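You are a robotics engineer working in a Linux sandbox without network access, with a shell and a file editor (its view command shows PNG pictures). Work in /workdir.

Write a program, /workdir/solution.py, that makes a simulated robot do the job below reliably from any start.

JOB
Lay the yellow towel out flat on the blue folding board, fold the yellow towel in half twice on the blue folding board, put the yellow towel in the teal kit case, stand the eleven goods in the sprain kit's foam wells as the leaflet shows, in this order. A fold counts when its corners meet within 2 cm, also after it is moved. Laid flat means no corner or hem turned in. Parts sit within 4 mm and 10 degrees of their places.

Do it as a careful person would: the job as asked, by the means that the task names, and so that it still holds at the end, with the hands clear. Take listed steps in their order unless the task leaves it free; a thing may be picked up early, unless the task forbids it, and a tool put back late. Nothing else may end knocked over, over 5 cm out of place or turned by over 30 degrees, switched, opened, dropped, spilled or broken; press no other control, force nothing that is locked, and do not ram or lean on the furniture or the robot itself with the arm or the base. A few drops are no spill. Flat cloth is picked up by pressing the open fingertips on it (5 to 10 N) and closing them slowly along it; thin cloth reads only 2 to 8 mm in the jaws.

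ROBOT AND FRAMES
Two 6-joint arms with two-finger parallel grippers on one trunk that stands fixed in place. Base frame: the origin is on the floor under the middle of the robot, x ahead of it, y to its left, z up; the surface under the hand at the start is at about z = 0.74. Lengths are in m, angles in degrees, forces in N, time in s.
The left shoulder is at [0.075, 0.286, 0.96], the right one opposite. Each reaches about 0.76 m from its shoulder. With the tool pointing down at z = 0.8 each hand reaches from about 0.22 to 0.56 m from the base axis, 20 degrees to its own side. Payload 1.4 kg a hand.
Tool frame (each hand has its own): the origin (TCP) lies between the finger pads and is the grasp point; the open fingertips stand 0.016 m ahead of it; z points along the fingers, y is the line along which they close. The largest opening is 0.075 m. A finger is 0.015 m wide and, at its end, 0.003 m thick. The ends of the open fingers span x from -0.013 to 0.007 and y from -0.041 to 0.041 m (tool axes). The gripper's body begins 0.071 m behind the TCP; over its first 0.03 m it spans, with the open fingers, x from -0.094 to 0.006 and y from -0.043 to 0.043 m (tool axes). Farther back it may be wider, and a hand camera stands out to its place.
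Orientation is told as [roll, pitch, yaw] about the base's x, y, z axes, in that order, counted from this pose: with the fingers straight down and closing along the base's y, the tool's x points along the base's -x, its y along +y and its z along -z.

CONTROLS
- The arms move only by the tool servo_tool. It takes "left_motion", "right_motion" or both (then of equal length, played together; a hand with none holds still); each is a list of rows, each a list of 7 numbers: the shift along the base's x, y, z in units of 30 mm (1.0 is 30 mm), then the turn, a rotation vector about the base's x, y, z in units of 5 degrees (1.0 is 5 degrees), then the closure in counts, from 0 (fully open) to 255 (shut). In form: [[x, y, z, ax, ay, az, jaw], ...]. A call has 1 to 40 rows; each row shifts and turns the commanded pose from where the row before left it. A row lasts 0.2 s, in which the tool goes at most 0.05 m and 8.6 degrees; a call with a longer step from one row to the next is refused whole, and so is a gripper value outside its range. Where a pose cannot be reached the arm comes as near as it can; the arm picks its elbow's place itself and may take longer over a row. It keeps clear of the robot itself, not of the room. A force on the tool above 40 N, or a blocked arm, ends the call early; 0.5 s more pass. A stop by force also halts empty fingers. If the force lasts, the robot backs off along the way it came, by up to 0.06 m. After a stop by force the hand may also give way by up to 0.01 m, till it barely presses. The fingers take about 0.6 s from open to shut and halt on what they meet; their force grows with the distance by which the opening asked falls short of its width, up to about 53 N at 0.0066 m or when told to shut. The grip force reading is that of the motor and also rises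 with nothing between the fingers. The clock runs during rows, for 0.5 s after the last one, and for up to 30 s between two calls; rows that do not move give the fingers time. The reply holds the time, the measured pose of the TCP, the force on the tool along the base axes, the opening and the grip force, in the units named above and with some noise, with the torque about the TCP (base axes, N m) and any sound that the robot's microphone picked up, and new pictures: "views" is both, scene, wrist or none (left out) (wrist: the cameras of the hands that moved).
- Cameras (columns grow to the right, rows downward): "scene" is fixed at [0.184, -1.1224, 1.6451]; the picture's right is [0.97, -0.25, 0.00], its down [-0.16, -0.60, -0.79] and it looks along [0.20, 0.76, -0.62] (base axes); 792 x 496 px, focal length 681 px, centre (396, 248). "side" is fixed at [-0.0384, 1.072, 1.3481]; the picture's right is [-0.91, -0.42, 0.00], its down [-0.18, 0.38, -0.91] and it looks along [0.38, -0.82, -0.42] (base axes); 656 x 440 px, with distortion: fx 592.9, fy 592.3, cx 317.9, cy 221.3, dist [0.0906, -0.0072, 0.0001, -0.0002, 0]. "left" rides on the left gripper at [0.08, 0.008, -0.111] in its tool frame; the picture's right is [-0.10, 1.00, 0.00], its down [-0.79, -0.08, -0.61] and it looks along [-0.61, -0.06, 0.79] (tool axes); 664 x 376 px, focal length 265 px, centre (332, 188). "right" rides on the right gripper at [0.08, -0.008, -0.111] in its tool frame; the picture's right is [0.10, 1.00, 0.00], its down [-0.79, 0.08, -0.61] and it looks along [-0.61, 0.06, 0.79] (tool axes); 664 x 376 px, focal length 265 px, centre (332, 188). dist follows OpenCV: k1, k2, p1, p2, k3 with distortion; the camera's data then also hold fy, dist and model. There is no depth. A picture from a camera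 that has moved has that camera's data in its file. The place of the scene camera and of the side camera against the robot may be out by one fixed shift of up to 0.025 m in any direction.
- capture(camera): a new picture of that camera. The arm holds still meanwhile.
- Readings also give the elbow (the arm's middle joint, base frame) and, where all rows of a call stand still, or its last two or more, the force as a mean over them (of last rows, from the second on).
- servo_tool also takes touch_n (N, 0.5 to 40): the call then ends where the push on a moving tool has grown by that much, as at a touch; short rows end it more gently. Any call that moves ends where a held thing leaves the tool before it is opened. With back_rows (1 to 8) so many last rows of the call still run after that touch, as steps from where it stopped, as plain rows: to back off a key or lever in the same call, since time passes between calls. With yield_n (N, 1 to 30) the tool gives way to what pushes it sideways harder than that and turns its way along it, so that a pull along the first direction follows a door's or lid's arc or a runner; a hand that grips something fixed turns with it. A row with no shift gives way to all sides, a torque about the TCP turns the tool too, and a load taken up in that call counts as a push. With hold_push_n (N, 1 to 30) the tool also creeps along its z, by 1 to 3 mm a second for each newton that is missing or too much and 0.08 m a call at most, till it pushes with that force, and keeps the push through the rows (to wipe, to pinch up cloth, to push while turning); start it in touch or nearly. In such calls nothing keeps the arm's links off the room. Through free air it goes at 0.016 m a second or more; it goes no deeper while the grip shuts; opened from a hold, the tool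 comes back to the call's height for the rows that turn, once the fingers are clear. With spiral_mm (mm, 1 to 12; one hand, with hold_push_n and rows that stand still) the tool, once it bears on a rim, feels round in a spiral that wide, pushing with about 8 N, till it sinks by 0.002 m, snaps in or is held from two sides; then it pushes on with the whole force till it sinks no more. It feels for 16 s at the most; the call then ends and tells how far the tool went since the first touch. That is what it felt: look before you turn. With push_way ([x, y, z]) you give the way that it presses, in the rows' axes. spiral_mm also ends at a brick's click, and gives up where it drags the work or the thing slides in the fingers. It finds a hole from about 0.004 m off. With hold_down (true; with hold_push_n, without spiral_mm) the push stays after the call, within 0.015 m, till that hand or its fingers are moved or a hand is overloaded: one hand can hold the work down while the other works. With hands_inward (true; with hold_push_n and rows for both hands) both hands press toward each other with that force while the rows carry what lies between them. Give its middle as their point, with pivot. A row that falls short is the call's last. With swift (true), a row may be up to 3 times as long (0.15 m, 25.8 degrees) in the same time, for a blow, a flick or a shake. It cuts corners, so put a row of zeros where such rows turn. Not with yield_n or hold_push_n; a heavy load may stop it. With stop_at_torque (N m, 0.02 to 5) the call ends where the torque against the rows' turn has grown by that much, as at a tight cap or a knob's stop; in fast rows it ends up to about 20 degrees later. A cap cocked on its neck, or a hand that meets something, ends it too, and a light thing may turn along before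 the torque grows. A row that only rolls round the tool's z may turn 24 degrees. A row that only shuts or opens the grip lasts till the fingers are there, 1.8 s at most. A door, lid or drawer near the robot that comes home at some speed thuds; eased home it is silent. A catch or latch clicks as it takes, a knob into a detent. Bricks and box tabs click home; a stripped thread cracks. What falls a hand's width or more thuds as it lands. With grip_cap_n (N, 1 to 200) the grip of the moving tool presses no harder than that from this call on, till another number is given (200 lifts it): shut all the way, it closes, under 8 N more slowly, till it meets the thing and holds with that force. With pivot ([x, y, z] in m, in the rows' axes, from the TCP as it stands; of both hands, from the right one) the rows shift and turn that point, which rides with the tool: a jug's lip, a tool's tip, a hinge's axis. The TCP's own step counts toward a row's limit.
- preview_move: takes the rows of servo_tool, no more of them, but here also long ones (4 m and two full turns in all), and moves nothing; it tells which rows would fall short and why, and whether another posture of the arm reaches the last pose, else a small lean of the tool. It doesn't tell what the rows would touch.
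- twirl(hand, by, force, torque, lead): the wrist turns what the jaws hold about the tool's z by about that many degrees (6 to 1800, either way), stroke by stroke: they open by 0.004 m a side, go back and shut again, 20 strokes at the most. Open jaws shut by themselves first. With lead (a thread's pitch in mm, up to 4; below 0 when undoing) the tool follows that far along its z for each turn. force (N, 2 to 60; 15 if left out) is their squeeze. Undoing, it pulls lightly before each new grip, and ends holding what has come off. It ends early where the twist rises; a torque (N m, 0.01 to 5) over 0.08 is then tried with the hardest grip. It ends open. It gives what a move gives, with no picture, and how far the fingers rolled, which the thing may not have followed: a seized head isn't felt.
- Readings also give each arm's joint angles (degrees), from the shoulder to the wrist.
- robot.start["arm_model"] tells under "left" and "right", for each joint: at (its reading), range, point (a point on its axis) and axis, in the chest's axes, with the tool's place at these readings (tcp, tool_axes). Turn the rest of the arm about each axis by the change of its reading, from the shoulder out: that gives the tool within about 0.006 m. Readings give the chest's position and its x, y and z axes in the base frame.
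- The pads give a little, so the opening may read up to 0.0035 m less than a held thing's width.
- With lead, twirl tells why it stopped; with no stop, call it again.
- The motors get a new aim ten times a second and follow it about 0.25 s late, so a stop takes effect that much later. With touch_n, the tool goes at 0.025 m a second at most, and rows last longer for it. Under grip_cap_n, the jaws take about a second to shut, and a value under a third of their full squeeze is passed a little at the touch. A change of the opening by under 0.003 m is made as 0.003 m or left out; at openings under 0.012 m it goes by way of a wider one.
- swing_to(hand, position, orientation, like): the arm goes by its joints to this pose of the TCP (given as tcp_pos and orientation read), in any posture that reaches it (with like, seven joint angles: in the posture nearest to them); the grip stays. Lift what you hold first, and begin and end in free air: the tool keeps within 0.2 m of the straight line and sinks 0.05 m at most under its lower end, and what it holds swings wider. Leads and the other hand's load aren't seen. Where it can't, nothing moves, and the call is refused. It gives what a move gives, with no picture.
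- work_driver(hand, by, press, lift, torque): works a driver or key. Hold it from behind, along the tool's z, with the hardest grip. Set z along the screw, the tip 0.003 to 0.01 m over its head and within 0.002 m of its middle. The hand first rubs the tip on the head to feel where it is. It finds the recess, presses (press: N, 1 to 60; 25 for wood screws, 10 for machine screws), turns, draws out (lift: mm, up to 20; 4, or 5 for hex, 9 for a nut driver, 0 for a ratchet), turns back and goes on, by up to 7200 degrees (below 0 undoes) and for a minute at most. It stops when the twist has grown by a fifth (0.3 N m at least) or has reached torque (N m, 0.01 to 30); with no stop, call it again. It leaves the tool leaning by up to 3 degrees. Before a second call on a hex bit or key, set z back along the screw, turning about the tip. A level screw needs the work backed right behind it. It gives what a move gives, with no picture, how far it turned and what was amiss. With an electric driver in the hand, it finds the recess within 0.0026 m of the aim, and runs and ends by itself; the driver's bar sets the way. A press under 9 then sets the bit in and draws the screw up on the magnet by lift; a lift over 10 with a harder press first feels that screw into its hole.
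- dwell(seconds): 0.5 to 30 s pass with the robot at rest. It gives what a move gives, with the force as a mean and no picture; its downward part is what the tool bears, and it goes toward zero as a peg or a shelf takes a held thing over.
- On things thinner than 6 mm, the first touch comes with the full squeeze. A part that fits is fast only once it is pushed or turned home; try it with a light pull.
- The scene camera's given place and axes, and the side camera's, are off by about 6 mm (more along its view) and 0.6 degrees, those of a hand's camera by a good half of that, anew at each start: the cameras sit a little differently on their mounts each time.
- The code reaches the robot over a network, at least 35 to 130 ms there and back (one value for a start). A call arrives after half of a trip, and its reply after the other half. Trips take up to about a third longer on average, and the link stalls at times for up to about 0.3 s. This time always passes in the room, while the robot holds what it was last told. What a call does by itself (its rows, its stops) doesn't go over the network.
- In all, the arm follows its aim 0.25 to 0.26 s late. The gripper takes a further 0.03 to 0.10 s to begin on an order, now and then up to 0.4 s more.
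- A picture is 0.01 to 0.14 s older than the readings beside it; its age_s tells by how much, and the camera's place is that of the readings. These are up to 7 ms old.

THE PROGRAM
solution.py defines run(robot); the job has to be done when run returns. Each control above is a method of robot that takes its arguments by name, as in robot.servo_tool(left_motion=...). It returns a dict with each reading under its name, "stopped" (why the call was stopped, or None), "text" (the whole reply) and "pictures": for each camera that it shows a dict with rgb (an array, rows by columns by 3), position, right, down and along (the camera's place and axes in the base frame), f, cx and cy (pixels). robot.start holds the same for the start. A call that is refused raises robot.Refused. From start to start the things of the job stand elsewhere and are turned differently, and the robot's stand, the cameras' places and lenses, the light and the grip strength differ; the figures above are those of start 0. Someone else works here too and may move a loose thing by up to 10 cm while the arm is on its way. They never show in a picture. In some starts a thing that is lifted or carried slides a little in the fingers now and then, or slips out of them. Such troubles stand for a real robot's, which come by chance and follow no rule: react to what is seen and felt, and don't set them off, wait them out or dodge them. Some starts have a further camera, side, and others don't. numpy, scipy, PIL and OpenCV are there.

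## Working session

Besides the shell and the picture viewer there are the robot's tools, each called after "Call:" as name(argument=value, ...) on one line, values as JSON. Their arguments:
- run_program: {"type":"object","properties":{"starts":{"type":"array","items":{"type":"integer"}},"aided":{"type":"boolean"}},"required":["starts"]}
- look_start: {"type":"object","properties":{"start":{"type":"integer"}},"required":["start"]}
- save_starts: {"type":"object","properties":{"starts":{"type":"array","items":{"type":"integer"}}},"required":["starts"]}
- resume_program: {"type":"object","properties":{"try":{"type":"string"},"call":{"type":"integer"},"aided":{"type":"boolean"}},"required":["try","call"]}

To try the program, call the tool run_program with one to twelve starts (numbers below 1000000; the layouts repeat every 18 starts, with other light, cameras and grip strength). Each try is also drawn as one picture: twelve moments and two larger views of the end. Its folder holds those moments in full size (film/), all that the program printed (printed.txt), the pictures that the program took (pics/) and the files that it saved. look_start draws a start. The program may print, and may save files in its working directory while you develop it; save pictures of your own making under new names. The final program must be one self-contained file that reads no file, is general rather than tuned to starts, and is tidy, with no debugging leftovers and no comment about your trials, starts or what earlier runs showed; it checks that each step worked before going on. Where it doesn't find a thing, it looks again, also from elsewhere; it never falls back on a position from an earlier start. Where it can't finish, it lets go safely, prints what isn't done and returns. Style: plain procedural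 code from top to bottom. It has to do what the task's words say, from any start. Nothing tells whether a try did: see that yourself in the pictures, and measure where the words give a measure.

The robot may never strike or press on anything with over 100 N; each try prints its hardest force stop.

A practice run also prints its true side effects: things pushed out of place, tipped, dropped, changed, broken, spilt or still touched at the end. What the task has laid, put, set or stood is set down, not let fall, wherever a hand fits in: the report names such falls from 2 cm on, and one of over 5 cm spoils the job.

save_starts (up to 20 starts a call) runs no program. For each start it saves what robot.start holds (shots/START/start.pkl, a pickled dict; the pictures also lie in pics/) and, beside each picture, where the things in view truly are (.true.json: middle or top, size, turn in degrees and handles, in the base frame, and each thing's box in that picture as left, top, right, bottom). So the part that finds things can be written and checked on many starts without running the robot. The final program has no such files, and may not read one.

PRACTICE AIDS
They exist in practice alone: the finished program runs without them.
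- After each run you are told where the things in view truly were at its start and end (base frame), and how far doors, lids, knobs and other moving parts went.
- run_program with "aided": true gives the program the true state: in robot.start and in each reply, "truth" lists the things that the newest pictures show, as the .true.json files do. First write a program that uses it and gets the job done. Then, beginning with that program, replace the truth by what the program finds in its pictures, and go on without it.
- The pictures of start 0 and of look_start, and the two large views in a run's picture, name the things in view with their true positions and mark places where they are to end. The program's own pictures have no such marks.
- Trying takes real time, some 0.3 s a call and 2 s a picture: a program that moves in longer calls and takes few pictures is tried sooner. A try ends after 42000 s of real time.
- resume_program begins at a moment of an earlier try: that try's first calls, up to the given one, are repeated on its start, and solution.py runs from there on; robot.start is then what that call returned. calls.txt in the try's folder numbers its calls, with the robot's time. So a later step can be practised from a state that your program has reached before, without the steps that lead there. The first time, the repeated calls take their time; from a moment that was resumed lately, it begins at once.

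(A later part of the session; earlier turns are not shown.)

View /workdir/tmp/a.png

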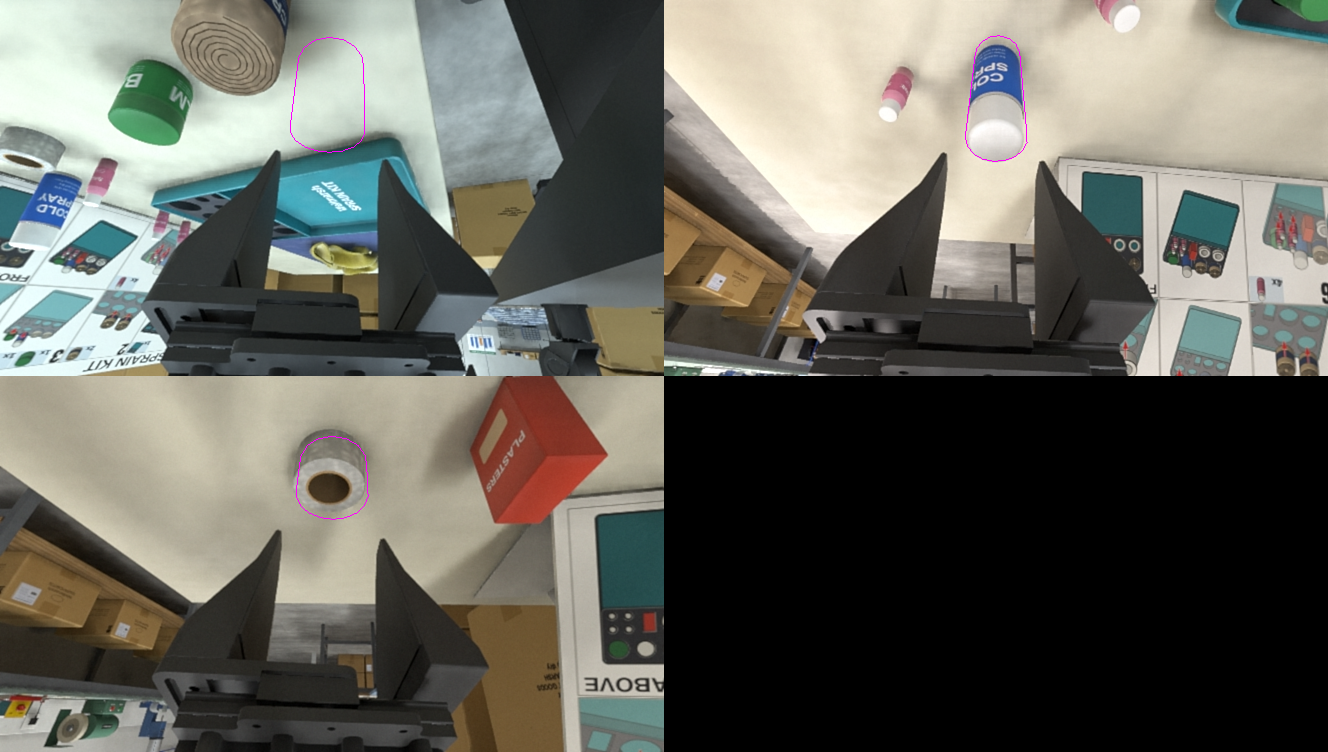

